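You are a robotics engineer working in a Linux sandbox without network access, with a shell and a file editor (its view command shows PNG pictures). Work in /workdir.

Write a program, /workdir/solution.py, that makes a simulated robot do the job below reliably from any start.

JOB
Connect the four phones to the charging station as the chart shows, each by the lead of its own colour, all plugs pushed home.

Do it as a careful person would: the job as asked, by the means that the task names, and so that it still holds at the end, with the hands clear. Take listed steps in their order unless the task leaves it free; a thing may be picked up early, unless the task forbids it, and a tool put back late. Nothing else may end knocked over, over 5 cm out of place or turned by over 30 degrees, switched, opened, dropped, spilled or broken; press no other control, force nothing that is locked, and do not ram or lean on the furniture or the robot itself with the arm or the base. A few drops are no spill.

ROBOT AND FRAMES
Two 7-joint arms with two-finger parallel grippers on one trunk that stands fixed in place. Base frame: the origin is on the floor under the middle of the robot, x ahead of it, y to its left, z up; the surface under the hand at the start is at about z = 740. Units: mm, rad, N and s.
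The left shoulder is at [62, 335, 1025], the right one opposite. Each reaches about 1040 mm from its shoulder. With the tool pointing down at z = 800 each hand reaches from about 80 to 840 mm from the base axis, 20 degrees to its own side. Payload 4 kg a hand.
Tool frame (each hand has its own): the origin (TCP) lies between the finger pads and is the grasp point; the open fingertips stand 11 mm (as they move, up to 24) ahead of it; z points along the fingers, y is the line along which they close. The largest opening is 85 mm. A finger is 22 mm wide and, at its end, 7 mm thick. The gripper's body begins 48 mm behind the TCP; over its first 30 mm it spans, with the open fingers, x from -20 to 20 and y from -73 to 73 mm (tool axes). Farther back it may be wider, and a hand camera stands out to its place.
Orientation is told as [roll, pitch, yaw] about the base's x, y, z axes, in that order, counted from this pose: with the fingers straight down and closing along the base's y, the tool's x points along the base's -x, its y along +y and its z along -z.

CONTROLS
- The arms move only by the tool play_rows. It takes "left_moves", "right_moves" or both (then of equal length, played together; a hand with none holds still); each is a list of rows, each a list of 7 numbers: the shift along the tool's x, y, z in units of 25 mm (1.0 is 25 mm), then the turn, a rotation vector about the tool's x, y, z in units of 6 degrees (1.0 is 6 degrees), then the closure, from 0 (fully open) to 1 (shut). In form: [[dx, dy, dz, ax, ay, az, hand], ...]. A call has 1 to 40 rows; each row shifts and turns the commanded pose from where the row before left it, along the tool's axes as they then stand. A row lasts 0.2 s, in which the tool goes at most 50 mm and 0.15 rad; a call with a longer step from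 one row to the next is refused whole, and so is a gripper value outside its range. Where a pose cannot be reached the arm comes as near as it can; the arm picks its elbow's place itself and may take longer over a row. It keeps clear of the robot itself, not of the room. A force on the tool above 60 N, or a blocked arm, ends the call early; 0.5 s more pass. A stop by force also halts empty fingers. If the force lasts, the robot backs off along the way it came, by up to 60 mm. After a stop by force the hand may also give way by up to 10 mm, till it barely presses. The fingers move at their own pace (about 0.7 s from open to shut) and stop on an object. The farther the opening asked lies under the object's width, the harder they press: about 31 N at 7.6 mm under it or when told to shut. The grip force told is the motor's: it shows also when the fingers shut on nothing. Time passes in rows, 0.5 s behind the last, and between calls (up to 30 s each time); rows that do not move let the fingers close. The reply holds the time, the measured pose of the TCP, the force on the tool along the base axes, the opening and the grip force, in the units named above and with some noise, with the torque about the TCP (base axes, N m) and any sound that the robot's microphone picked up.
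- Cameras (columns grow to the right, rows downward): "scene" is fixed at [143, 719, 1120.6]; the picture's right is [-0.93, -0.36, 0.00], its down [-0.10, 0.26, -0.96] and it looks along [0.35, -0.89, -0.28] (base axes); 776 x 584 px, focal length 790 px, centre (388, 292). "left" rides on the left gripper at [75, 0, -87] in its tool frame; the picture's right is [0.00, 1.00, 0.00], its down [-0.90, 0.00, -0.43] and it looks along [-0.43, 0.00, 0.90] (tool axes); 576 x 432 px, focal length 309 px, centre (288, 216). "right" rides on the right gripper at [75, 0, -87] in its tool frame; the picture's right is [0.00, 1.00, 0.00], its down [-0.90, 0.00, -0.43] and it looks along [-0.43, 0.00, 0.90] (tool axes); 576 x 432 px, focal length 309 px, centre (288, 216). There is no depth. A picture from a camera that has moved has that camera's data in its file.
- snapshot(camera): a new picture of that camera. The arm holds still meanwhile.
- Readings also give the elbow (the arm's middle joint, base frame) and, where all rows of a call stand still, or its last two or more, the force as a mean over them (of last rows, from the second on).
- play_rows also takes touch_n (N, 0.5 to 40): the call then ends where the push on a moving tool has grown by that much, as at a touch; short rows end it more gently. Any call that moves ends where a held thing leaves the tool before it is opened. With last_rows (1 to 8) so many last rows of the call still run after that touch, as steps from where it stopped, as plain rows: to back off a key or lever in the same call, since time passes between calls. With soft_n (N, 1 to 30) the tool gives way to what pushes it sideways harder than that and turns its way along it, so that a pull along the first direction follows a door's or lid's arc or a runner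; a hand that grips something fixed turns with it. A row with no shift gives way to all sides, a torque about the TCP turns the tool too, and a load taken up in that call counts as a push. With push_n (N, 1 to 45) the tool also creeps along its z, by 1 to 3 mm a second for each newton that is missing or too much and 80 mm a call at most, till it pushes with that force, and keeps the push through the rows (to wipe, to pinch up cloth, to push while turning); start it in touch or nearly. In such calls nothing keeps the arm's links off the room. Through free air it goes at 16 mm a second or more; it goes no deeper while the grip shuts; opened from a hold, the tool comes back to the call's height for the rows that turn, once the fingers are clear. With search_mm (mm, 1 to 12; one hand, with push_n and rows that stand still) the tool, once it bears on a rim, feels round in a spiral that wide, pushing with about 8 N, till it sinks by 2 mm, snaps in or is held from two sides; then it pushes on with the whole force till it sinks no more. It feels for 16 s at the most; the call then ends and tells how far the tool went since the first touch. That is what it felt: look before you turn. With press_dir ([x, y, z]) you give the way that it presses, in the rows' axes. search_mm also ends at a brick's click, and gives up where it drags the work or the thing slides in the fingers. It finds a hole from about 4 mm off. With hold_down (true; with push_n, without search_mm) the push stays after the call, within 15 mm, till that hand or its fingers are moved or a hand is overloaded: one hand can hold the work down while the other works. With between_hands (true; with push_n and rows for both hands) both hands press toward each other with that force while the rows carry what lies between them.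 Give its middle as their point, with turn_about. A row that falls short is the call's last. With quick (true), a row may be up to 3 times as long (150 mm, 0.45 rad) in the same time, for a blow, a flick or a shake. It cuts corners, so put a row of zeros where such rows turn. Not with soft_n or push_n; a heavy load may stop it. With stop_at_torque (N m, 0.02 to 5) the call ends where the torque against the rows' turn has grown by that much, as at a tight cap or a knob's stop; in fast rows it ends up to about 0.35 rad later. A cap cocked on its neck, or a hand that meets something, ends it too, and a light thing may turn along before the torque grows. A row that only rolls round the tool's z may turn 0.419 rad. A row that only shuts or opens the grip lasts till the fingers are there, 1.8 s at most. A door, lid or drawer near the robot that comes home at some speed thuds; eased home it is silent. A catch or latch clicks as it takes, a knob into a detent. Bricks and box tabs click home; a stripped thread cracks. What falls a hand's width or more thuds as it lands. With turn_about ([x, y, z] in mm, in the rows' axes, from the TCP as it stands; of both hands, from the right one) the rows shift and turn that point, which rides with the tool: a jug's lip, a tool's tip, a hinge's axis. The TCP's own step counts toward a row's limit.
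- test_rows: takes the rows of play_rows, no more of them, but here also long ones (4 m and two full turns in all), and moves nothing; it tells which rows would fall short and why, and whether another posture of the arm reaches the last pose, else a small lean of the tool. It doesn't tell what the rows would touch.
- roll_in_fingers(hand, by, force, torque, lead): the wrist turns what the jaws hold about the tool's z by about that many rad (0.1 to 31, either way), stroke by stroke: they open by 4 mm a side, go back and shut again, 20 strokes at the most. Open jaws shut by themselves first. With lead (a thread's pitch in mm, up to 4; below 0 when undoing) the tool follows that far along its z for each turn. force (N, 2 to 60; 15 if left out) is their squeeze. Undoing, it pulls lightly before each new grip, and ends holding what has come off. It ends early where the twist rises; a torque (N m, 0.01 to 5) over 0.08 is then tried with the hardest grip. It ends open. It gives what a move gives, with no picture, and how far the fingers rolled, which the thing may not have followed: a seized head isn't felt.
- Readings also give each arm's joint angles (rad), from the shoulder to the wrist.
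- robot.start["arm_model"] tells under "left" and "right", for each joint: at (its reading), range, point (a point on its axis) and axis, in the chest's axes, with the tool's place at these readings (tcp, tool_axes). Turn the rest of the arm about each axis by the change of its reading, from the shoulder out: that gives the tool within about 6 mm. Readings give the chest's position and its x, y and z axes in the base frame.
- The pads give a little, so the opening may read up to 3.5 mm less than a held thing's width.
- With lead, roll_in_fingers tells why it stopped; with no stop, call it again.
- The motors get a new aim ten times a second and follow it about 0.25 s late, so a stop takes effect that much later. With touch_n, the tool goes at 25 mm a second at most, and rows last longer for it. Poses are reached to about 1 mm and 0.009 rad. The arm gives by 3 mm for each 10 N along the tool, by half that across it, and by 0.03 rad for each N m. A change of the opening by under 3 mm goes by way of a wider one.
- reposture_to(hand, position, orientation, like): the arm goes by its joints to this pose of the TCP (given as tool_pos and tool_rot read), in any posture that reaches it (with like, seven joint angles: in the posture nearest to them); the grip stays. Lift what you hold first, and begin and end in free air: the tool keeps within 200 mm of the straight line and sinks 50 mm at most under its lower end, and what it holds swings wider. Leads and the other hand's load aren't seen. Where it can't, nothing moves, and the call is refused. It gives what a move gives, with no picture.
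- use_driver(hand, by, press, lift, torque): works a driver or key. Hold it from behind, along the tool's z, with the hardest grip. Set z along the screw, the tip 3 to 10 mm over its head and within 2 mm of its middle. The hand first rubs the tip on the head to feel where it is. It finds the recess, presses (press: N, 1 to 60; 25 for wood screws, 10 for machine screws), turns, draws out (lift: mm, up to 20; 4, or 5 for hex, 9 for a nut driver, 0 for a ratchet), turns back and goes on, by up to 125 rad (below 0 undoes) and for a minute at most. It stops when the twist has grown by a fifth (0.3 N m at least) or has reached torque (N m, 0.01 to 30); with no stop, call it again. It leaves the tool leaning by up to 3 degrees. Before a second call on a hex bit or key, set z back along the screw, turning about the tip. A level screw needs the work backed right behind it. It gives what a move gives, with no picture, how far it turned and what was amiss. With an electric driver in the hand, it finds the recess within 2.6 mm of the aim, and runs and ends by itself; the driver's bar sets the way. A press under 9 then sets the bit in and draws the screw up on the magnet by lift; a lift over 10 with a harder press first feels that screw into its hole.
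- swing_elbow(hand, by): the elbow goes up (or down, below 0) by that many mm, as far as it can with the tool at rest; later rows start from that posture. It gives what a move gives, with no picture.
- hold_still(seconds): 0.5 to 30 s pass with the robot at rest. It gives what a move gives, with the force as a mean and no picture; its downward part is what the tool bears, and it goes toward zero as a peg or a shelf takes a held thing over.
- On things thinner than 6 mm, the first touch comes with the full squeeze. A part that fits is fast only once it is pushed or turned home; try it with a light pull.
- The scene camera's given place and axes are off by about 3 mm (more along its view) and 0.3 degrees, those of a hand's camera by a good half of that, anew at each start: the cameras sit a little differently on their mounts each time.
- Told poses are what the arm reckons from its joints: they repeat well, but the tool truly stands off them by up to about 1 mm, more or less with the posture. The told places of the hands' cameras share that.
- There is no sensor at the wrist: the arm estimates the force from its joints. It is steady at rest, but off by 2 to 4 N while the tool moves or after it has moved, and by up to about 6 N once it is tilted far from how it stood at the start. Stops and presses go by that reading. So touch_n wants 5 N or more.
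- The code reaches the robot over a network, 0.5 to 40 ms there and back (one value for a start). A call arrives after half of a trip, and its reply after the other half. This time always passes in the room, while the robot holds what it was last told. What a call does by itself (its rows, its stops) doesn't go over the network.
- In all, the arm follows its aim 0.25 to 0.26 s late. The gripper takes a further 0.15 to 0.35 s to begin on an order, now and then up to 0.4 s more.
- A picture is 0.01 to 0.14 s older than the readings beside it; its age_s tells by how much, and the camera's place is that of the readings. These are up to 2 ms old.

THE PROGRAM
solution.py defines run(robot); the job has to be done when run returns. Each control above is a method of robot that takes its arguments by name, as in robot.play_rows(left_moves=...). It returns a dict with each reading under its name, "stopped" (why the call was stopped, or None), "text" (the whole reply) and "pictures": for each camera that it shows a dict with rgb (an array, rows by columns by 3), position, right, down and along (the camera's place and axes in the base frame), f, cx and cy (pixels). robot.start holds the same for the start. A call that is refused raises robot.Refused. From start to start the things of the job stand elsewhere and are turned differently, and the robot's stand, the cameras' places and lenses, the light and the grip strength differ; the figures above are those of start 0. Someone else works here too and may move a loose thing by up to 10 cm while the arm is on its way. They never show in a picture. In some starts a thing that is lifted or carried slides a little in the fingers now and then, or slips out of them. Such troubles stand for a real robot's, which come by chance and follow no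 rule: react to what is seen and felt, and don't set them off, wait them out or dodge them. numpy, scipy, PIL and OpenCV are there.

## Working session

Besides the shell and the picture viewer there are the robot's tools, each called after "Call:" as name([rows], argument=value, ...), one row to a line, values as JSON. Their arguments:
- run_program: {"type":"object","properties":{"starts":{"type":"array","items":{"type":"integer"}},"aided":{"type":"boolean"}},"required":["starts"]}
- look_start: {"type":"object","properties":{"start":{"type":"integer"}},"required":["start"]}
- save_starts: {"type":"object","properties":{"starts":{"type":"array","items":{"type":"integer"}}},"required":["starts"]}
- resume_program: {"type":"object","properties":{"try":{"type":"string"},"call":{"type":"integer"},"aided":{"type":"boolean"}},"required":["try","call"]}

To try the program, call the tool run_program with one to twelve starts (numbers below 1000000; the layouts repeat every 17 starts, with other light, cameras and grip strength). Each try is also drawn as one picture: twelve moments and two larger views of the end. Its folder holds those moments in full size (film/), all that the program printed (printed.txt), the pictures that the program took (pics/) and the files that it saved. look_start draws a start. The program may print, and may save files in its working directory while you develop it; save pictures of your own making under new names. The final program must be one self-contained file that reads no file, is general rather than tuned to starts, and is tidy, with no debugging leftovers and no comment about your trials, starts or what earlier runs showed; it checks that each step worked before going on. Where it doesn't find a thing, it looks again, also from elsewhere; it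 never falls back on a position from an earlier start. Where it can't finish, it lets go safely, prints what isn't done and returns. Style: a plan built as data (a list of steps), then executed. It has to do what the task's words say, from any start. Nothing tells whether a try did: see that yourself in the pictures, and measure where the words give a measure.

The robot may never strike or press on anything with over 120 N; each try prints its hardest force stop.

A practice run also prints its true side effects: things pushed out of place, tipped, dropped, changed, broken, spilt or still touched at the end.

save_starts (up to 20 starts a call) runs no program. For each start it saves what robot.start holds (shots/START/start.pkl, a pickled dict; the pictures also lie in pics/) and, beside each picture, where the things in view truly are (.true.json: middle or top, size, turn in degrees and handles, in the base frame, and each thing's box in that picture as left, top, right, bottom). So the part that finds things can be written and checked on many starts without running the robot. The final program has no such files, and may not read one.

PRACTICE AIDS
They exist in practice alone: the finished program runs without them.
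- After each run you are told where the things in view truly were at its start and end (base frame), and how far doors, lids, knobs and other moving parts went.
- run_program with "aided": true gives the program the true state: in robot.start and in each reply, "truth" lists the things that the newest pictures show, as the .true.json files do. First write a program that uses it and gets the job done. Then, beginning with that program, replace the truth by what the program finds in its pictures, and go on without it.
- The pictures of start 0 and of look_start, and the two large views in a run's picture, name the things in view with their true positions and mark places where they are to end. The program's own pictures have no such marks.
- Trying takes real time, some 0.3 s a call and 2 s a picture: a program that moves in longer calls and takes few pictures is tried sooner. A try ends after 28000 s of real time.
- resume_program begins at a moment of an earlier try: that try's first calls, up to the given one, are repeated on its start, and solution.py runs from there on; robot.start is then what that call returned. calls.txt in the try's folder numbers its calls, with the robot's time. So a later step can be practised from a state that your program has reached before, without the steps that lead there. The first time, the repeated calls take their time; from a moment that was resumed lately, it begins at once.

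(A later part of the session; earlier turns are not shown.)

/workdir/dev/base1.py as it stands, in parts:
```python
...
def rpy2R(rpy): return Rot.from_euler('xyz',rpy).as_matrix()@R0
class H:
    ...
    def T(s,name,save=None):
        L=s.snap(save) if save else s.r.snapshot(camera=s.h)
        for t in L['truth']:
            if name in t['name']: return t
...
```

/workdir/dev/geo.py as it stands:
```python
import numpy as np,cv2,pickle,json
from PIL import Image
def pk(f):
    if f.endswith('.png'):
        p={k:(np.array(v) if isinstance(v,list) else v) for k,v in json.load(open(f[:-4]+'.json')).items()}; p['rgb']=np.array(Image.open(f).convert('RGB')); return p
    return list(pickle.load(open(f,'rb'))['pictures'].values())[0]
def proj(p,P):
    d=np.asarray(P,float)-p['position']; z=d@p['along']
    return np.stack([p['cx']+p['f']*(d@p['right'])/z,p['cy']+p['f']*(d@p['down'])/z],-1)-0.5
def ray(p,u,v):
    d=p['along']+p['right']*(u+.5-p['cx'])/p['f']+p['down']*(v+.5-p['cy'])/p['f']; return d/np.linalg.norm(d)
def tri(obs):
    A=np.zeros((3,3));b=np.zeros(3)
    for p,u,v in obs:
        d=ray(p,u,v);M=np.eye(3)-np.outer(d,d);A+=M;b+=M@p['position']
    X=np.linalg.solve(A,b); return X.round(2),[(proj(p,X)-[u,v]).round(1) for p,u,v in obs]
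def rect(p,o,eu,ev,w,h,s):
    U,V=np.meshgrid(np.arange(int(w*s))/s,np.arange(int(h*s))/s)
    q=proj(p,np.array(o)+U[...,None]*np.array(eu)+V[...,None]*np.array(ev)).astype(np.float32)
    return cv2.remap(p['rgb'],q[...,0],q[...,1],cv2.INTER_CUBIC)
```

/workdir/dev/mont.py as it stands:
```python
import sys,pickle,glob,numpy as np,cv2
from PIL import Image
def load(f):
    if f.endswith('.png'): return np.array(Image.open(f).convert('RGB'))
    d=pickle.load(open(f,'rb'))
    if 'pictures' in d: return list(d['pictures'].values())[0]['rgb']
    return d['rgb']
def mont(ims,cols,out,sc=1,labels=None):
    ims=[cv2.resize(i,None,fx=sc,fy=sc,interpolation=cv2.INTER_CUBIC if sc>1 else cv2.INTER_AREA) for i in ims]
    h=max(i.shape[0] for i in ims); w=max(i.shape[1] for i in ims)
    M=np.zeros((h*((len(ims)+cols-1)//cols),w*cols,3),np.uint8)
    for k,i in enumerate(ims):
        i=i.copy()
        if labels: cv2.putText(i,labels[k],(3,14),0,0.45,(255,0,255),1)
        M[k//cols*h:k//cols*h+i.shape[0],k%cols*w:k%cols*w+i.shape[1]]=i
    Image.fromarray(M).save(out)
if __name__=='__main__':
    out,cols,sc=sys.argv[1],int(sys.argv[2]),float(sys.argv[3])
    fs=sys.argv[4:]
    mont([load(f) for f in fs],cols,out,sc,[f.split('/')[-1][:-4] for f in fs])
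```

Call:
run_program(starts=[3,4,6,7,11,15], aided=true)

```text
start 3: the program ran to its end; ended at 59 s after 42 calls; force stops 0; side effects: none; picture: runs/008_start3/film.png
truly, at the start (base frame, mm): red lead middle [269.0, -187.0, 742.0]; wide red plug middle [329.0, -84.0, 744.0], turned -55.0 degrees; slim red plug middle [386.0, -166.0, 743.0], turned -55.0 degrees; green lead middle [341.0, 53.0, 742.0]; wide green plug middle [451.0, 97.0, 744.0], turned -93.0 degrees; slim green plug middle [445.0, -2.0, 743.0], turned -93.0 degrees; yellow lead middle [352.0, -315.0, 742.0]; wide yellow plug middle [451.0, -249.0, 744.0], turned -81.0 degrees; slim yellow plug middle [466.0, -348.0, 743.0], turned -81.0 degrees; blue lead middle [331.0, 88.0, 743.0]; wide blue plug middle [442.0, 131.0, 744.0], turned -93.0 degrees; slim blue plug middle [436.0, 32.0, 743.0], turned -93.0 degrees; return label middle [468.0, -455.0, 815.0], turned -90.0 degrees; blue cased phone middle [546.0, -273.0, 771.0], turned -90.0 degrees; label feeder middle [516.0, -455.0, 777.0], turned -90.0 degrees; yellow cased phone middle [546.0, -193.0, 771.0], turned -90.0 degrees
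truly, at the end (base frame, mm): red lead middle [269.0, -187.0, 742.0]; wide red plug middle [329.0, -84.0, 744.0], turned -55.0 degrees; slim red plug middle [386.0, -166.0, 743.0], turned -55.0 degrees; green lead middle [341.0, 53.0, 742.0]; wide green plug middle [451.0, 97.0, 744.0], turned -93.0 degrees; slim green plug middle [445.0, -2.0, 743.0], turned -93.0 degrees; yellow lead middle [352.0, -315.0, 742.0]; wide yellow plug middle [451.0, -249.0, 744.0], turned -81.0 degrees; slim yellow plug middle [466.0, -348.0, 743.0], turned -81.0 degrees; blue lead middle [331.0, 88.0, 743.0]; wide blue plug middle [442.0, 131.0, 744.0], turned -93.0 degrees; slim blue plug middle [436.0, 32.0, 743.0], turned -93.0 degrees; yellow cased phone middle [546.0, -193.0, 771.0], turned -90.0 degrees; slim charger middle [320.0, -405.0, 748.0], turned 0.0 degrees; blue cased phone middle [546.0, -273.0, 771.0], turned -90.0 degrees; return label middle [468.0, -455.0, 815.0], turned -90.0 degrees
left 1.9 [-0.318, 0.112, -0.583, 1.587, 0.063, 1.459, 2.871]
right 18.5 [-0.232, 0.11, -0.482, 1.583, 0.047, 1.464, 2.885]

start 4: the program ran to its end; ended at 41 s after 42 calls; force stops 0; side effects: none; picture: runs/008_start4/film.png
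truly, at the start (base frame, mm): red lead middle [377.0, 19.0, 744.0]; wide red plug middle [477.0, 96.0, 744.0], turned -87.0 degrees; slim red plug middle [481.0, -4.0, 743.0], turned -87.0 degrees; green lead middle [329.0, 271.0, 742.0]; wide green plug middle [448.0, 278.0, 744.0], turned -112.0 degrees; slim green plug middle [410.0, 185.0, 743.0], turned -112.0 degrees; yellow lead middle [316.0, -61.0, 741.0]; wide yellow plug middle [423.0, -8.0, 744.0], turned -89.0 degrees; slim yellow plug middle [425.0, -108.0, 743.0], turned -89.0 degrees; blue lead middle [436.0, 69.0, 746.0]; wide blue plug middle [540.0, 88.0, 744.0], turned -94.0 degrees; slim blue plug middle [533.0, -12.0, 744.0], turned -94.0 degrees; return label middle [568.0, -355.0, 815.0], turned -90.0 degrees; blue cased phone middle [646.0, -173.0, 771.0], turned -90.0 degrees; slim charger middle [420.0, -305.0, 748.0], turned 0.0 degrees; yellow cased phone middle [646.0, -93.0, 771.0], turned -90.0 degrees
truly, at the end (base frame, mm): red lead middle [377.0, 19.0, 744.0]; wide red plug middle [477.0, 96.0, 744.0], turned -87.0 degrees; slim red plug middle [481.0, -4.0, 743.0], turned -87.0 degrees; green lead middle [329.0, 271.0, 742.0]; wide green plug middle [448.0, 278.0, 744.0], turned -112.0 degrees; slim green plug middle [410.0, 185.0, 743.0], turned -112.0 degrees; yellow lead middle [316.0, -61.0, 741.0]; wide yellow plug middle [423.0, -8.0, 744.0], turned -89.0 degrees; slim yellow plug middle [425.0, -108.0, 743.0], turned -89.0 degrees; blue lead middle [436.0, 69.0, 746.0]; wide blue plug middle [540.0, 88.0, 744.0], turned -94.0 degrees; slim blue plug middle [533.0, -12.0, 744.0], turned -94.0 degrees; yellow cased phone middle [646.0, -93.0, 771.0], turned -90.0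 degrees; slim charger middle [420.0, -305.0, 748.0], turned 0.0 degrees; blue cased phone middle [646.0, -173.0, 771.0], turned -90.0 degrees; green cased phone middle [646.0, 163.0, 771.0], turned -90.0 degrees
truly, parts that move: teal mailer left inner wall turns from 90 (shut) to 0 (open) degrees: -0 at the start, -0 to -0 on the way, -0 at the end
left 2.6 [-0.279, 0.11, -0.536, 1.585, 0.054, 1.461, 2.88]
right 4.5 [-0.26, 0.106, -0.513, 1.587, 0.052, 1.461, 2.889]

start 6: the program ran to its end; ended at 60 s after 42 calls; force stops 0; side effects: none; picture: runs/008_start6/film.png
truly, at the start (base frame, mm): red lead middle [311.0, 89.0, 744.0]; wide red plug middle [407.0, 160.0, 744.0], turned -78.0 degrees; slim red plug middle [426.0, 62.0, 744.0], turned -80.0 degrees; green lead middle [322.0, 247.0, 743.0]; wide green plug middle [397.0, 341.0, 744.0], turned -62.0 degrees; slim green plug middle [439.0, 250.0, 743.0], turned -66.0 degrees; yellow lead middle [316.0, -8.0, 743.0]; wide yellow plug middle [434.0, -16.0, 744.0], turned -117.0 degrees; slim yellow plug middle [387.0, -104.0, 743.0], turned -119.0 degrees; blue lead middle [337.0, 144.0, 743.0]; wide blue plug middle [434.0, 204.0, 745.0], turned -87.0 degrees; slim blue plug middle [453.0, 107.0, 743.0], turned -84.0 degrees; red cased phone middle [596.0, 293.0, 771.0], turned -90.0 degrees; return label middle [518.0, -305.0, 815.0], turned -90.0 degrees; green cased phone middle [596.0, 213.0, 771.0], turned -90.0 degrees; blue cased phone middle [596.0, -123.0, 771.0], turned -90.0 degrees
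truly, at the end (base frame, mm): red lead middle [311.0, 89.0, 744.0]; wide red plug middle [407.0, 160.0, 744.0], turned -78.0 degrees; slim red plug middle [426.0, 62.0, 744.0], turned -80.0 degrees; green lead middle [322.0, 247.0, 743.0]; wide green plug middle [397.0, 341.0, 744.0], turned -62.0 degrees; slim green plug middle [439.0, 250.0, 743.0], turned -66.0 degrees; yellow lead middle [316.0, -8.0, 743.0]; wide yellow plug middle [434.0, -16.0, 744.0], turned -117.0 degrees; slim yellow plug middle [387.0, -104.0, 743.0], turned -119.0 degrees; blue lead middle [337.0, 144.0, 743.0]; wide blue plug middle [434.0, 204.0, 745.0], turned -87.0 degrees; slim blue plug middle [453.0, 107.0, 743.0], turned -84.0 degrees; yellow cased phone middle [596.0, -43.0, 771.0], turned -90.0 degrees; slim charger middle [370.0, -255.0, 748.0], turned 0.0 degrees; blue cased phone middle [596.0, -123.0, 771.0], turned -90.0 degrees; red cased phone middle [596.0, 293.0, 771.0], turned -90.0 degrees
truly, parts that move: teal mailer left inner wall turns from 90 (shut) to 0 (open) degrees: -0 at the start, -0 to -0 on the way, -0 at the end
left 17.1 [-0.258, 0.105, -0.51, 1.59, 0.051, 1.456, 2.885]
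right 19.0 [-0.255, 0.106, -0.51, 1.59, 0.052, 1.457, 2.883]

start 7: the program ran to its end; ended at 41 s after 42 calls; force stops 0; side effects: none; picture: runs/008_start7/film.png
truly, at the start (base frame, mm): red lead middle [360.0, -5.0, 742.0]; wide red plug middle [483.0, -2.0, 744.0], turned -108.0 degrees; slim red plug middle [437.0, -90.0, 743.0], turned -116.0 degrees; green lead middle [302.0, 121.0, 740.0]; wide green plug middle [400.0, 196.0, 744.0], turned -77.0 degrees; slim green plug middle [416.0, 83.0, 744.0], turned -82.0 degrees; yellow lead middle [406.0, -100.0, 743.0]; wide yellow plug middle [522.0, -78.0, 744.0], turned -104.0 degrees; slim yellow plug middle [499.0, -175.0, 743.0], turned -104.0 degrees; blue lead middle [429.0, 93.0, 742.0]; wide blue plug middle [519.0, 172.0, 744.0], turned -72.0 degrees; slim blue plug middle [545.0, 76.0, 743.0], turned -75.0 degrees; return label middle [568.0, -355.0, 815.0], turned -90.0 degrees; red cased phone middle [646.0, 243.0, 771.0], turned -90.0 degrees; blue cased phone middle [646.0, -173.0, 771.0], turned -90.0 degrees; green cased phone middle [646.0, 163.0, 771.0], turned -90.0 degrees
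truly, at the end (base frame, mm): red lead middle [360.0, -5.0, 742.0]; wide red plug middle [483.0, -2.0, 744.0], turned -108.0 degrees; slim red plug middle [437.0, -90.0, 743.0], turned -116.0 degrees; green lead middle [302.0, 121.0, 740.0]; wide green plug middle [400.0, 196.0, 744.0], turned -77.0 degrees; slim green plug middle [416.0, 83.0, 744.0], turned -82.0 degrees; yellow lead middle [406.0, -100.0, 743.0]; wide yellow plug middle [522.0, -78.0, 744.0], turned -104.0 degrees; slim yellow plug middle [499.0, -175.0, 743.0], turned -104.0 degrees; blue lead middle [429.0, 93.0, 742.0]; wide blue plug middle [519.0, 172.0, 744.0], turned -72.0 degrees; slim blue plug middle [545.0, 76.0, 743.0], turned -75.0 degrees; yellow cased phone middle [646.0, -93.0, 771.0], turned -90.0 degrees; slim charger middle [420.0, -305.0, 748.0], turned 0.0 degrees; blue cased phone middle [646.0, -173.0, 771.0], turned -90.0 degrees; return label middle [568.0, -355.0, 815.0], turned -90.0 degrees
truly, parts that move: teal mailer left inner wall turns from 90 (shut) to 0 (open) degrees: -0 at the start, -0 to -0 on the way, -0 at the end
left 1.3 [-0.255, 0.106, -0.51, 1.588, 0.052, 1.459, 2.883]
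right 3.1 [-0.278, 0.11, -0.536, 1.585, 0.056, 1.461, 2.88]

start 11: the program ran to its end; ended at 50 s after 42 calls; force stops 0; side effects: none; picture: runs/008_start11/film.png
truly, at the start (base frame, mm): red lead middle [266.0, -52.0, 743.0]; wide red plug middle [383.0, -28.0, 744.0], turned -103.0 degrees; slim red plug middle [359.0, -126.0, 744.0], turned -103.0 degrees; green lead middle [302.0, 94.0, 742.0]; wide green plug middle [409.0, 146.0, 744.0], turned -89.0 degrees; slim green plug middle [410.0, 46.0, 743.0], turned -89.0 degrees; yellow lead middle [339.0, -321.0, 742.0]; wide yellow plug middle [457.0, -323.0, 744.0], turned -116.0 degrees; slim yellow plug middle [414.0, -413.0, 743.0], turned -116.0 degrees; blue lead middle [336.0, -126.0, 742.0]; wide blue plug middle [445.0, -79.0, 744.0], turned -91.0 degrees; slim blue plug middle [443.0, -179.0, 743.0], turned -91.0 degrees; return label middle [468.0, -505.0, 815.0], turned -90.0 degrees; red cased phone middle [546.0, 93.0, 771.0], turned -90.0 degrees; green cased phone middle [546.0, 13.0, 771.0], turned -90.0 degrees; blue cased phone middle [546.0, -323.0, 771.0], turned -90.0 degrees
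truly, at the end (base frame, mm): red lead middle [266.0, -52.0, 743.0]; wide red plug middle [383.0, -28.0, 744.0], turned -103.0 degrees; slim red plug middle [359.0, -126.0, 744.0], turned -103.0 degrees; green lead middle [302.0, 94.0, 742.0]; wide green plug middle [409.0, 146.0, 744.0], turned -89.0 degrees; slim green plug middle [410.0, 46.0, 743.0], turned -89.0 degrees; yellow lead middle [339.0, -321.0, 742.0]; wide yellow plug middle [457.0, -323.0, 744.0], turned -116.0 degrees; slim yellow plug middle [414.0, -413.0, 743.0], turned -116.0 degrees; blue lead middle [336.0, -126.0, 742.0]; wide blue plug middle [445.0, -79.0, 744.0], turned -91.0 degrees; slim blue plug middle [443.0, -179.0, 743.0], turned -91.0 degrees; yellow cased phone middle [546.0, -243.0, 771.0], turned -90.0 degrees; slim charger middle [320.0, -455.0, 748.0], turned 0.0 degrees; blue cased phone middle [546.0, -323.0, 771.0], turned -90.0 degrees; green cased phone middle [546.0, 13.0, 771.0], turned -90.0 degrees
left 2.3 [-0.248, 0.108, -0.504, 1.585, 0.052, 1.463, 2.883]
right 8.7 [-0.257, 0.106, -0.51, 1.588, 0.052, 1.459, 2.887]

start 15: the program ran to its end; ended at 42 s after 42 calls; force stops 0; side effects: none; picture: runs/008_start15/film.png
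truly, at the start (base frame, mm): red lead middle [235.0, -69.0, 743.0]; wide red plug middle [330.0, 21.0, 745.0], turned -71.0 degrees; slim red plug middle [348.0, -111.0, 744.0], turned -79.0 degrees; green lead middle [299.0, 227.0, 742.0]; wide green plug middle [417.0, 217.0, 744.0], turned -120.0 degrees; slim green plug middle [367.0, 131.0, 743.0], turned -120.0 degrees; yellow lead middle [325.0, -125.0, 742.0]; wide yellow plug middle [441.0, -148.0, 744.0], turned -126.0 degrees; slim yellow plug middle [382.0, -229.0, 743.0], turned -126.0 degrees; blue lead middle [304.0, 22.0, 742.0]; wide blue plug middle [417.0, 55.0, 744.0], turned -97.0 degrees; slim blue plug middle [403.0, -46.0, 743.0], turned -98.0 degrees; red cased phone middle [546.0, 143.0, 771.0], turned -90.0 degrees; green cased phone middle [546.0, 63.0, 771.0], turned -90.0 degrees; blue cased phone middle [546.0, -273.0, 771.0], turned -90.0 degrees; yellow cased phone middle [546.0, -193.0, 771.0], turned -90.0 degrees
truly, at the end (base frame, mm): red lead middle [235.0, -69.0, 743.0]; wide red plug middle [330.0, 21.0, 745.0], turned -71.0 degrees; slim red plug middle [348.0, -111.0, 744.0], turned -79.0 degrees; green lead middle [299.0, 227.0, 742.0]; wide green plug middle [417.0, 217.0, 744.0], turned -120.0 degrees; slim green plug middle [367.0, 131.0, 743.0], turned -120.0 degrees; yellow lead middle [325.0, -125.0, 742.0]; wide yellow plug middle [441.0, -148.0, 744.0], turned -126.0 degrees; slim yellow plug middle [382.0, -229.0, 743.0], turned -126.0 degrees; blue lead middle [304.0, 22.0, 742.0]; wide blue plug middle [417.0, 55.0, 744.0], turned -97.0 degrees; slim blue plug middle [403.0, -46.0, 743.0], turned -98.0 degrees; yellow cased phone middle [546.0, -193.0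, 771.0], turned -90.0 degrees; slim charger middle [320.0, -405.0, 748.0], turned 0.0 degrees; blue cased phone middle [546.0, -273.0, 771.0], turned -90.0 degrees; return label middle [468.0, -455.0, 815.0], turned -90.0 degrees
left 1.8 [-0.464, 0.129, -0.757, 1.581, 0.089, 1.463, 2.843]
right 4.5 [-0.276, 0.113, -0.541, 1.581, 0.061, 1.466, 2.871]
```

```bash
cd /workdir; cat > /tmp/a.py <<'EOF'
import sys,glob; sys.path.insert(0,'dev')
from geo import *; from mont import mont
ims=[]
for s in (4,6,7,15):
    fx,yc=pickle.load(open(f'runs/008_start{s}/frame.pkl','rb'))
    S=1.7; W,Hh=560,400
    U,V=np.meshgrid(np.arange(int(W*S))/S,np.arange(int(Hh*S))/S)
    P=np.stack([fx+10-V,yc+300-U,743+0*U],-1)
    best=np.full(U.shape,1e9); out=np.zeros(U.shape+(3,),np.uint8)
    for f in glob.glob(f'runs/008_start{s}/*close*.pkl'):
        p=pk(f); q=proj(p,P).astype(np.float32)
        d=np.linalg.norm(P-p['position'],axis=-1)+1e3*((q[...,0]<0)|(q[...,0]>575)|(q[...,1]<0)|(q[...,1]>(250+150*(abs(q[...,0]-288)<90))))
        im=cv2.remap(p['rgb'],q[...,0],q[...,1],cv2.INTER_CUBIC); m=d<best; out[m]=im[m]; best[m]=d[m]
    for u in range(0,400,50): cv2.putText(out,'-%d'%u,(0,int((10+u)*S)+4),0,0.4,(255,0,255))
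    ims.append(out)
mont(ims,2,'v/a.png')
EOF
python3 /tmp/a.py
```

```text
(no output)
```

View /workdir/v/a.png

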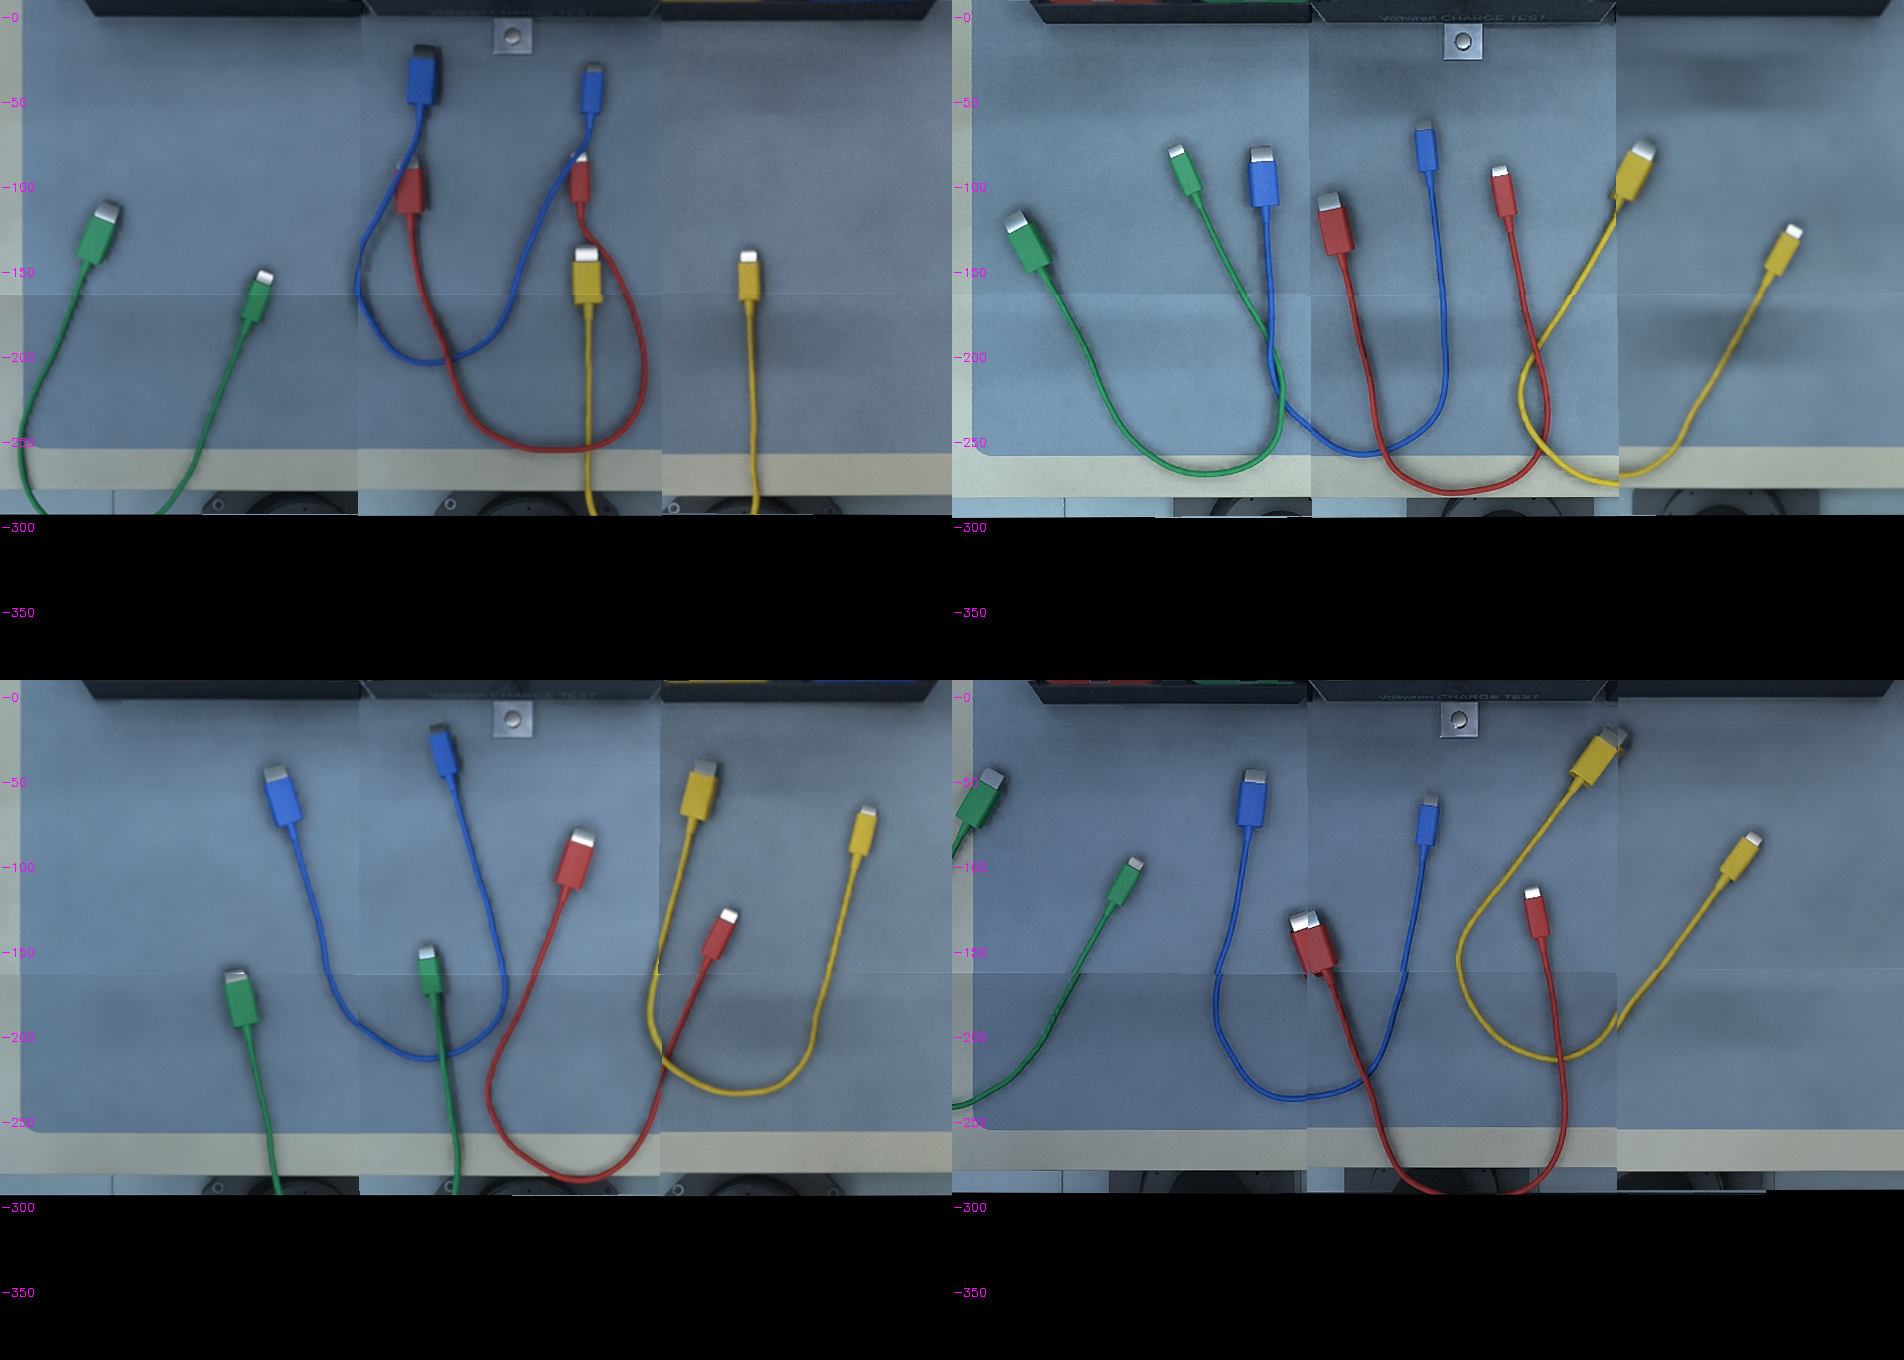

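```bash
cd /workdir; cat > /tmp/a.py <<'EOF'
import sys,glob; sys.path.insert(0,'dev')
from geo import *; from mont import mont
from base1 import rpy2R
ims=[]
for s,h,n in ((3,'left','fingers'),(4,'right','fingers'),(11,'left','fingers'),(3,'left','fingers30'),(4,'right','fingers30'),(11,'left','fingers30')):
    f=glob.glob(f'runs/008_start{s}/*_{n}_{h}.pkl')[0]; d=pickle.load(open(f,'rb')); p=pk(f)
    R=rpy2R(d[h+'_tool_rot']); t=np.array(d[h+'_tool_pos']); w=d[h+'_width']/2
    x0=80 if n=='fingers' else 200
    im=cv2.resize(p['rgb'][225:400,x0:x0+125],None,fx=4,fy=4,interpolation=cv2.INTER_CUBIC)
    im=(255*(im/255)**0.7).astype(np.uint8)
    z=11 if n=='fingers' else 24
    q=proj(p,np.array([[11,-w,z-37.5],[11,-w,z],[-11,-w,z],[-11,-w,z-37.5]])@R.T+t)
    cv2.polylines(im,[((q+.5-[x0,225])*4).astype(np.int32)],True,(255,0,255))
    ims.append(im)
mont(ims,3,'v/a.png')
EOF
python3 /tmp/a.py; python3 dev/mont.py v/b.png 3 1 runs/008_start4/*{high_left,chart1,chart2,ports_right,socks_right}.pkl runs/008_start15/*chart2.pkl
```

```text
(no output)
```

View /workdir/v/a.png

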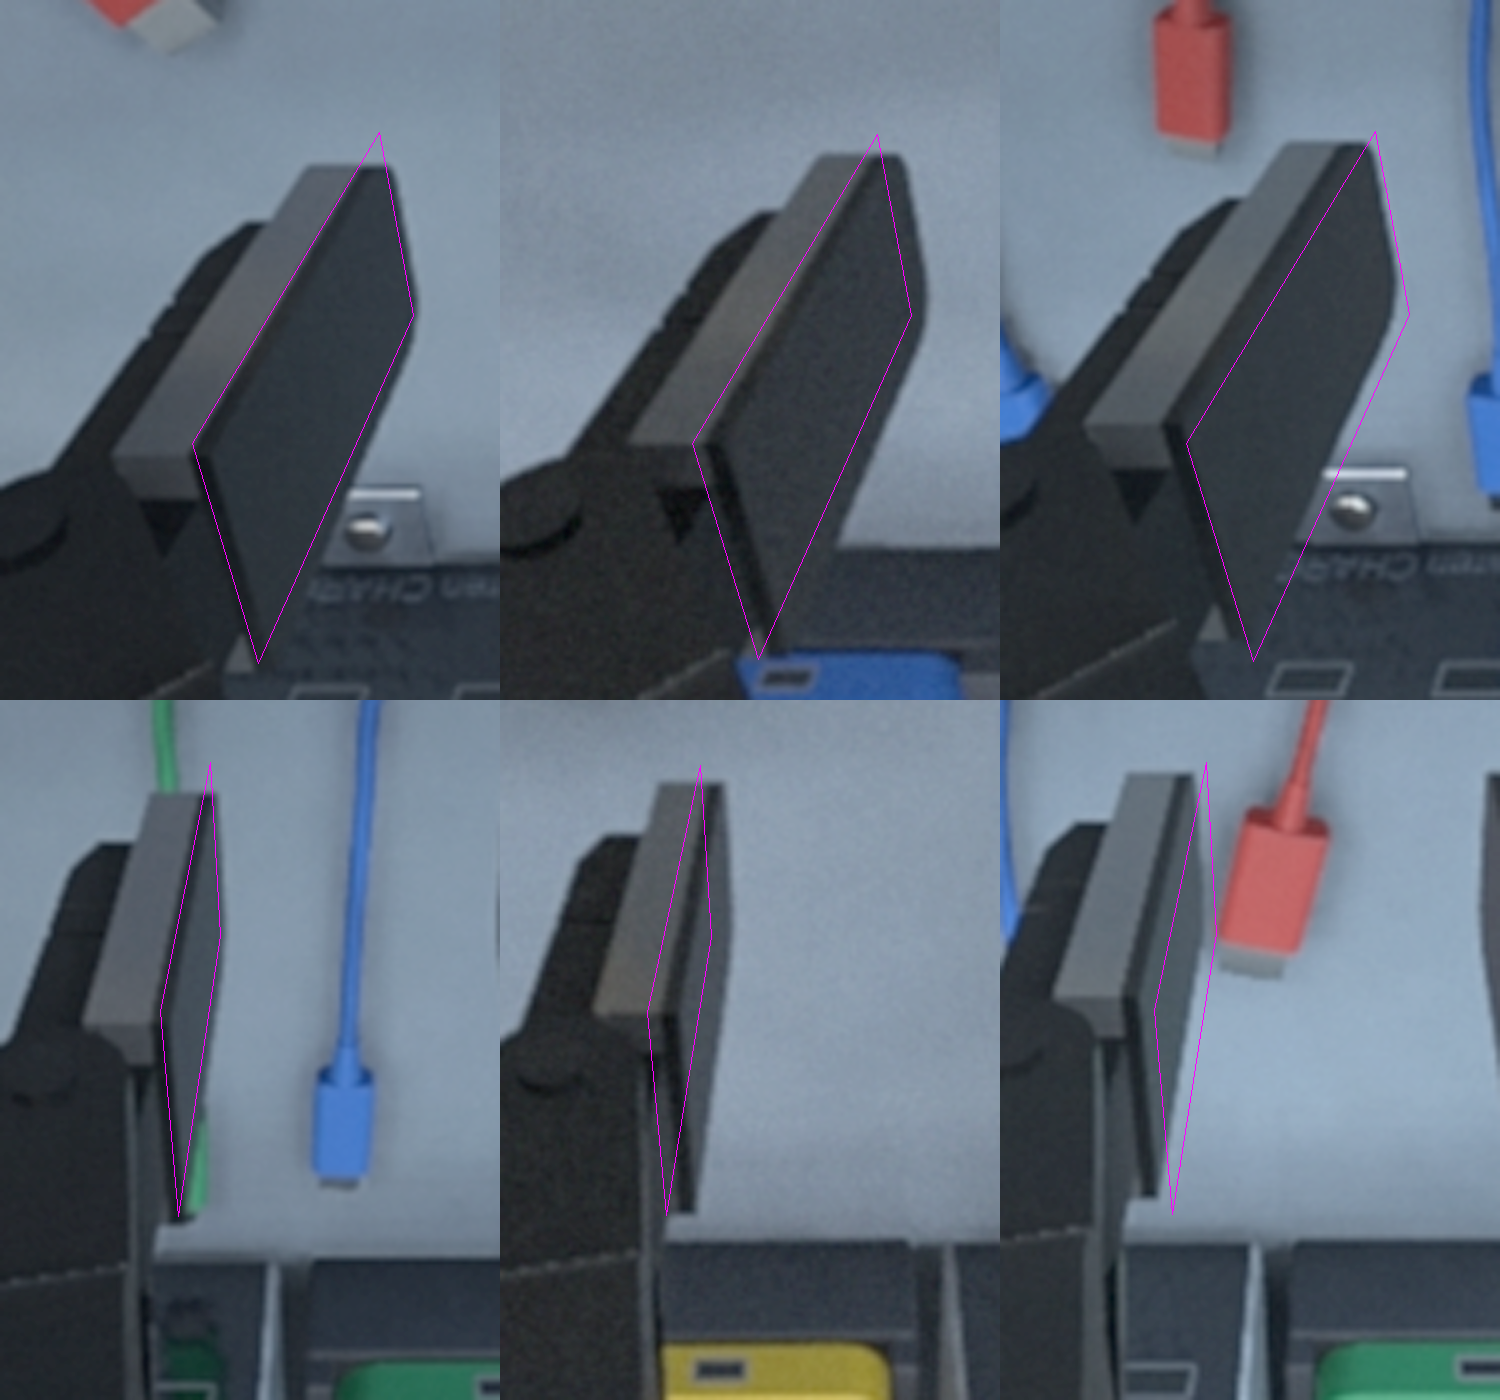

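View /workdir/v/b.png

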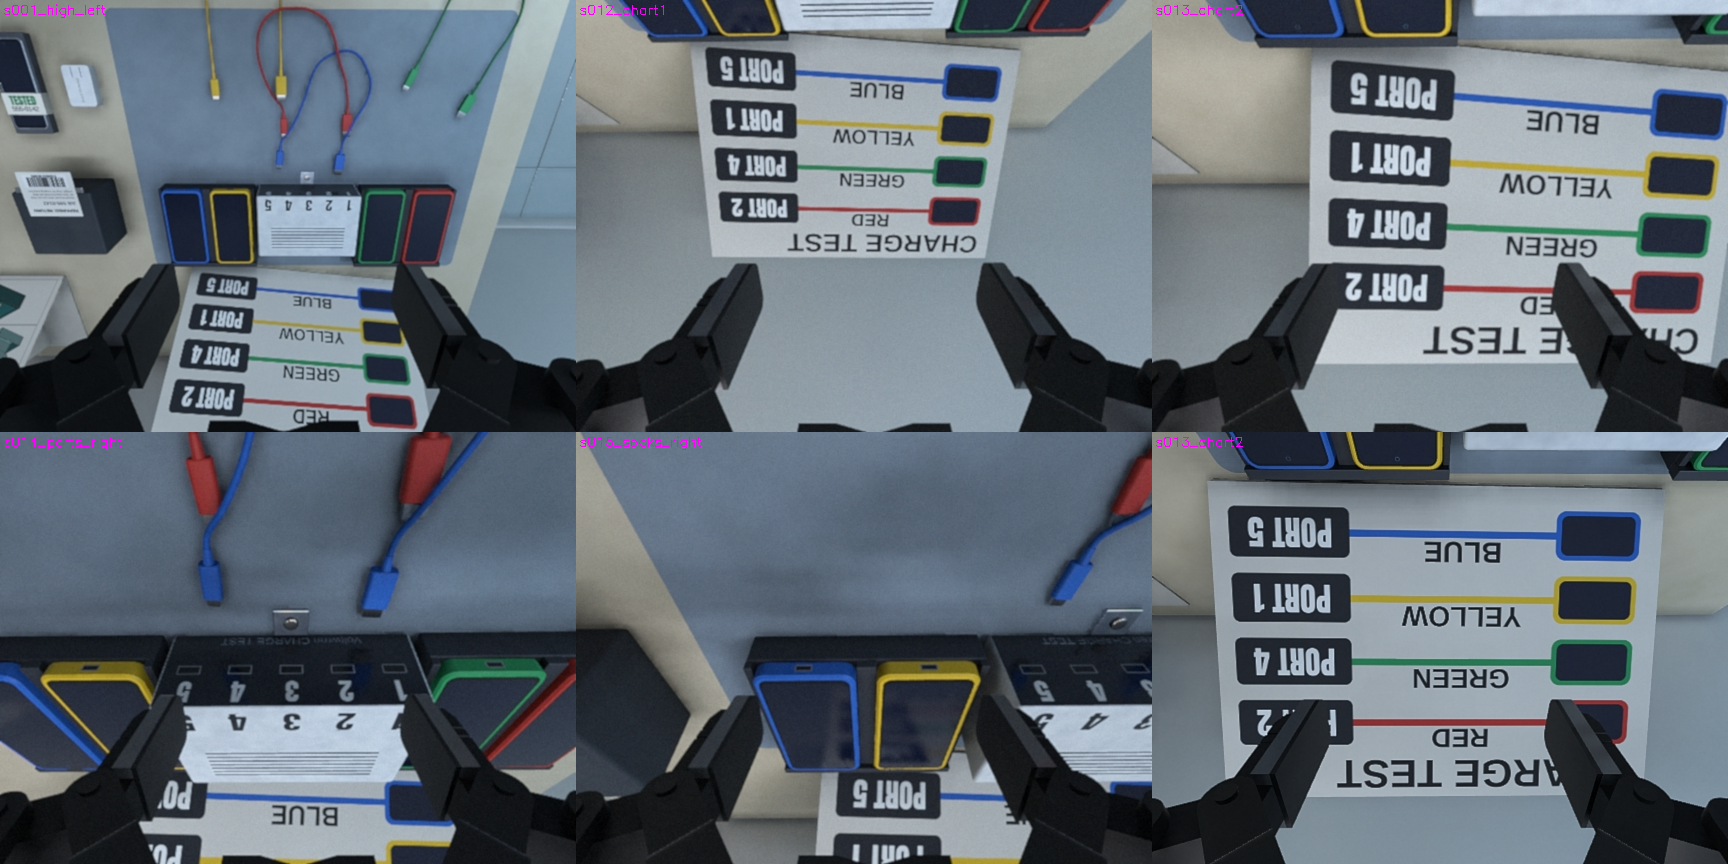

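```bash
mkdir -p /workdir/src; cd /workdir; cat > src/p1_head.py <<'EOF'
"""Connect four phones to a charging station, each by the lead of its colour, as a chart shows.

The robot finds the station and the phones, reads the chart and then repeats: map the leads,
plan an order of plug moves that does not tangle them, carry out the first step, check it.

Once the station is found, all poses are in its frame: the origin is on the table under the
middle of its front, x points into it, y to the left, z up. Units: mm, rad, N.
"""
import heapq
import itertools
from collections import Counter, namedtuple
from dataclasses import dataclass, field, replace

import cv2
import numpy as np
from scipy import ndimage, optimize
from scipy.spatial import cKDTree
from scipy.spatial.transform import Rotation

# ---------------------------------------------------------------- the robot

SIDE = {"left": 1, "right": -1}
TOOL_DOWN = np.diag([-1.0, 1.0, -1.0])
CAMERA_IN_TOOL = np.array([75.0, 0.0, -87.0])
ELBOW_OUT = [-0.2, 0.2, -0.5, 1.55, 0.1, 1.4, 2.6]
SHOULDER = (62.0, 335.0)
EASY_REACH = 690.0              # from the shoulder, with the tool pointing down
TABLE_HEIGHT = 740.0
FULL_OPENING = 85.3
FINGERTIP = 24.0                # ahead of the TCP, with the fingers nearly shut
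FINGER_HALF_WIDTH = 11.0
FINGER_THICKNESS = 7.0

# ---------------------------------------------------------------- the things

HUES = {                        # chroma of each colour, seen against the grey-blue mat
    "red": (0.85, -0.40, -0.45),
    "green": (-0.36, 0.46, -0.10),
    "yellow": (0.54, 0.14, -0.68),
    "blue": (-0.45, -0.05, 0.50),
}
COLOURS = tuple(HUES)

Shape = namedtuple("Shape", "width height body metal rim socket_z")
SHAPES = {                      # each kind of plug, and the socket that takes it
    "wide": Shape(16.0, 8.0, 24.0, 11.0, (14.5, 6.7), 33.7),
    "slim": Shape(12.0, 6.5, 22.0, 8.0, (10.5, 4.6), 30.6),
}
PORT_PITCH = 32.0
PORT_COUNT = 5
PHONE_SIZE = (140.0, 66.0)
PHONE_TOP = 37.0
CABLE_LENGTH = 380.0
CABLE_RADIUS = 1.8


class Trouble(Exception):
    """A step did not work out."""


# ---------------------------------------------------------------- geometry

def turn(yaw=0.0, pitch=0.0, roll=0.0):
    return Rotation.from_euler("xyz", [roll, pitch, yaw]).as_matrix()


def tool_axes(yaw=0.0, pitch=0.0, roll=0.0):
    return turn(yaw, pitch, roll) @ TOOL_DOWN


def heading(yaw):
    return np.stack([np.cos(yaw), np.sin(yaw)], axis=-1)


def bearing(vector):
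    return np.arctan2(vector[..., 1], vector[..., 0])


def wrap(angle):
    return (angle + np.pi) % (2 * np.pi) - np.pi


def grid(*ranges):
    """All combinations of the given values, the coordinates in the last axis."""
    return np.stack(np.meshgrid(*ranges, indexing="ij"), axis=-1).astype(float)


def span(half, step):
    return np.linspace(-half, half, 2 * int(round(half / step)) + 1)


def maximise(score, start, steps):
    """The local maximum of score near start, and its value."""
    start = np.asarray(start, float)
    simplex = np.vstack([start, start + np.diag(steps)])
    best = optimize.minimize(lambda x: -score(x), start, method="Nelder-Mead",
                             options={"initial_simplex": simplex, "xatol": 2e-3, "fatol": 1e-4})
    return best.x, -best.fun


def lookup(image, pixels, outside=0.0):
    """Interpolated values of a one-channel image at (column, row) positions."""
    return ndimage.map_coordinates(image, [pixels[..., 1], pixels[..., 0]], order=1, cval=outside)


EOF
cat > src/p2_view.py <<'EOF'
# ---------------------------------------------------------------- pictures

class View:
    """A picture with its camera; the rows of axes are the camera's right, down and along."""

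    def __init__(self, rgb, position, axes, focal, centre, mat=None):
        self.rgb, self.position, self.axes = np.asarray(rgb, np.float32), position, axes
        self.focal, self.centre = focal, np.asarray(centre) - 0.5
        self.grey = self.rgb.mean(axis=2)
        self.mat = np.median(self.rgb[:len(rgb) // 2], axis=(0, 1)) if mat is None else mat
        self.strength = self.colour_strength()
        self.label = np.where(self.strength.max(axis=0) > 0.45, self.strength.argmax(axis=0), -1)

    def colour_strength(self):
        """For each colour, an image that is about 1 where it shows and 0 elsewhere."""
        relative = cv2.GaussianBlur(self.rgb, (0, 0), 0.5) / self.mat
        mean = relative.mean(axis=2, keepdims=True)
        chroma = (relative - mean) / (mean + 0.15)
        hues = np.array(list(HUES.values()))
        sizes = np.linalg.norm(hues, axis=1)
        along = chroma @ hues.T / sizes
        fits = along > 0.87 * np.linalg.norm(chroma, axis=2, keepdims=True)
        return np.moveaxis(along / sizes * fits, 2, 0).astype(np.float32)

    def project(self, points):
        local = (points - self.position) @ self.axes.T
        return self.centre + self.focal * local[..., :2] / np.maximum(local[..., 2:], 1.0)

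    def at_height(self, pixels, z):
        """Where the rays through these pixels meet the level z."""
        rays = (pixels - self.centre) / self.focal @ self.axes[:2] + self.axes[2]
        return self.position + rays * ((z - self.position[2]) / rays[..., 2])[..., None]

    def sample(self, image, points, outside=0.0):
        return lookup(image, self.project(points), outside)


def mount_error(view, opening):
    """How far the camera truly sits off its told place, from the edges of the open finger pads.

    The view is in tool axes. Gives the shift and the turn, or None if the pads don't stand out.
    """
    half = opening / 2
    edges = [([(x, half, PAD_END) for x in np.linspace(-6, 8, 12)], (-1.0, -0.2)),
             ([(PAD_FAR, half, z) for z in np.linspace(-20, 4, 16)], (-0.9, 0.4)),
             ([(PAD_NEAR, half + y, PAD_END) for y in np.linspace(1, 6, 8)], (0.0, -1.0))]
    points = np.array([(x, s * y, z) for s in (1, -1) for line, _ in edges for x, y, z in line])
    outward = np.array([(s * u, v) for s in (1, -1) for line, (u, v) in edges for _ in line])

    def contrast(error, grey, reach):
        seen = (points - view.position - error[:3]) @ roll_of(error) + view.position
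        pixels = view.project(seen)
        return lookup(grey, pixels + reach * outward) - lookup(grey, pixels - reach * outward)

    def roll_of(error):
        return Rotation.from_rotvec(view.axes[2] * error[3] / 100).as_matrix()

    level = np.median(view.grey[:len(view.grey) // 2])
    grey = np.minimum(view.grey / level, 1.3)
    coarse, fine = (cv2.GaussianBlur(grey, (0, 0), blur) for blur in (2.5, 0.9))
    guesses = grid(span(6, 1.5), span(6, 1.5), span(6, 1.5), [0]).reshape(-1, 4)
    error = max(guesses, key=lambda e: contrast(e, coarse, 3).mean())
    error, _ = maximise(lambda e: contrast(e, coarse, 3).mean(), error, [1, 1, 1, 0.5])
    error, _ = maximise(lambda e: contrast(e, fine, 1).mean(), error, [0.3, 0.3, 0.3, 0.3])
    if np.mean(contrast(error, fine, 1) > 0.08) < 0.85:
        return None
    return error[:3], roll_of(error)


EOF
cat > dev/off.py <<'EOF'
import sys,glob,pickle; sys.path.insert(0,'/workdir/dev')
from mont import mont
for _f in sorted(glob.glob('/workdir/src/p*.py')): exec(compile(open(_f).read(),_f,'exec'))
np.set_printoptions(precision=2,suppress=True,linewidth=200)
def toolview(f):
    d=pickle.load(open(f,'rb')); h=list(d['pictures'])[0]; p=d['pictures'][h]
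    r=d[h+'_tool_rot']; R=tool_axes(r[2],r[1],r[0]); t=np.array(d[h+'_tool_pos'])
    ax=np.array([p['right'],p['down'],p['along']])
    return View(p['rgb'],R.T@(p['position']-t),ax@R,p['f'],(p['cx'],p['cy'])),d[h+'_width'],R,t,h,d
EOF
cat > /tmp/a.py <<'EOF'
exec(open('/workdir/dev/off.py').read())
PAD_END,PAD_FAR,PAD_NEAR=11,-11,9
E=[]
for s in (3,4,6,7,11,15):
  for h in ('left','right'):
    es=[]
    fs=sorted(glob.glob(f'runs/008_start{s}/*_close_{h}.pkl'))[1:2]+glob.glob(f'runs/008_start{s}/*_fingers_{h}.pkl')
    if h=='right': fs+=glob.glob(f'runs/008_start{s}/*chart1.pkl')
    for f in fs:
        v,w,*_=toolview(f); e=mount_error(v,w)
        if e: es.append(np.r_[e[0]+v.position-CAMERA_IN_TOOL,np.degrees(Rotation.from_matrix(e[1]).as_rotvec()[2])]); E.append(e[0])
        else: es.append(None)
    print(s,h,*es)
print(np.mean(E,0),np.std(E,0))
EOF
python3 /tmp/a.py
```

```text
3 left [ 0.8  -1.    0.72  0.07] [ 0.87 -1.09  0.7   0.01]
3 right [-1.18 -0.72  1.11 -0.13] [-0.96 -0.91  0.94 -0.13] [-1.12 -0.74  1.06 -0.13]
4 left [ 0.78  0.99 -0.1  -0.04] [ 0.83  0.91 -0.22 -0.08]
4 right [-0.01 -2.08  0.62  0.03] [ 0.11 -2.14  0.59  0.15] [ 0.14 -1.86  0.9   0.16]
6 left [-0.89  0.55  0.99 -0.02] [-0.81  0.7   1.04 -0.05]
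6 right [ 1.8   1.46 -1.67 -0.05] [ 1.87  1.36 -1.88 -0.  ] [ 1.7   1.42 -1.77 -0.07]
7 left [-0.8   0.02  3.05 -0.02] [-0.73  0.01  2.86 -0.07]
7 right [ 0.98 -0.62 -3.61  0.15] [ 1.12 -0.93 -3.62  0.09] [ 0.89 -1.07 -3.8   0.02]
11 left [-0.54  1.29 -0.39  0.09] [-0.42  1.44 -0.63  0.14]
11 right [ 0.28 -1.43 -1.71 -0.15] [ 0.43 -1.44 -1.82 -0.08] [ 0.21 -1.5  -1.73 -0.15]
15 left [ 1.12 -1.22 -6.06 -0.  ] [ 1.22 -0.87 -5.85  0.16]
15 right [ 1.06  0.96  1.79 -0.09] [ 1.28  0.96  1.72 -0.08] [ 1.11  1.19  1.86 -0.  ]
[ 0.37 -0.44 -0.23] [1.37 1.43 2.29]
```

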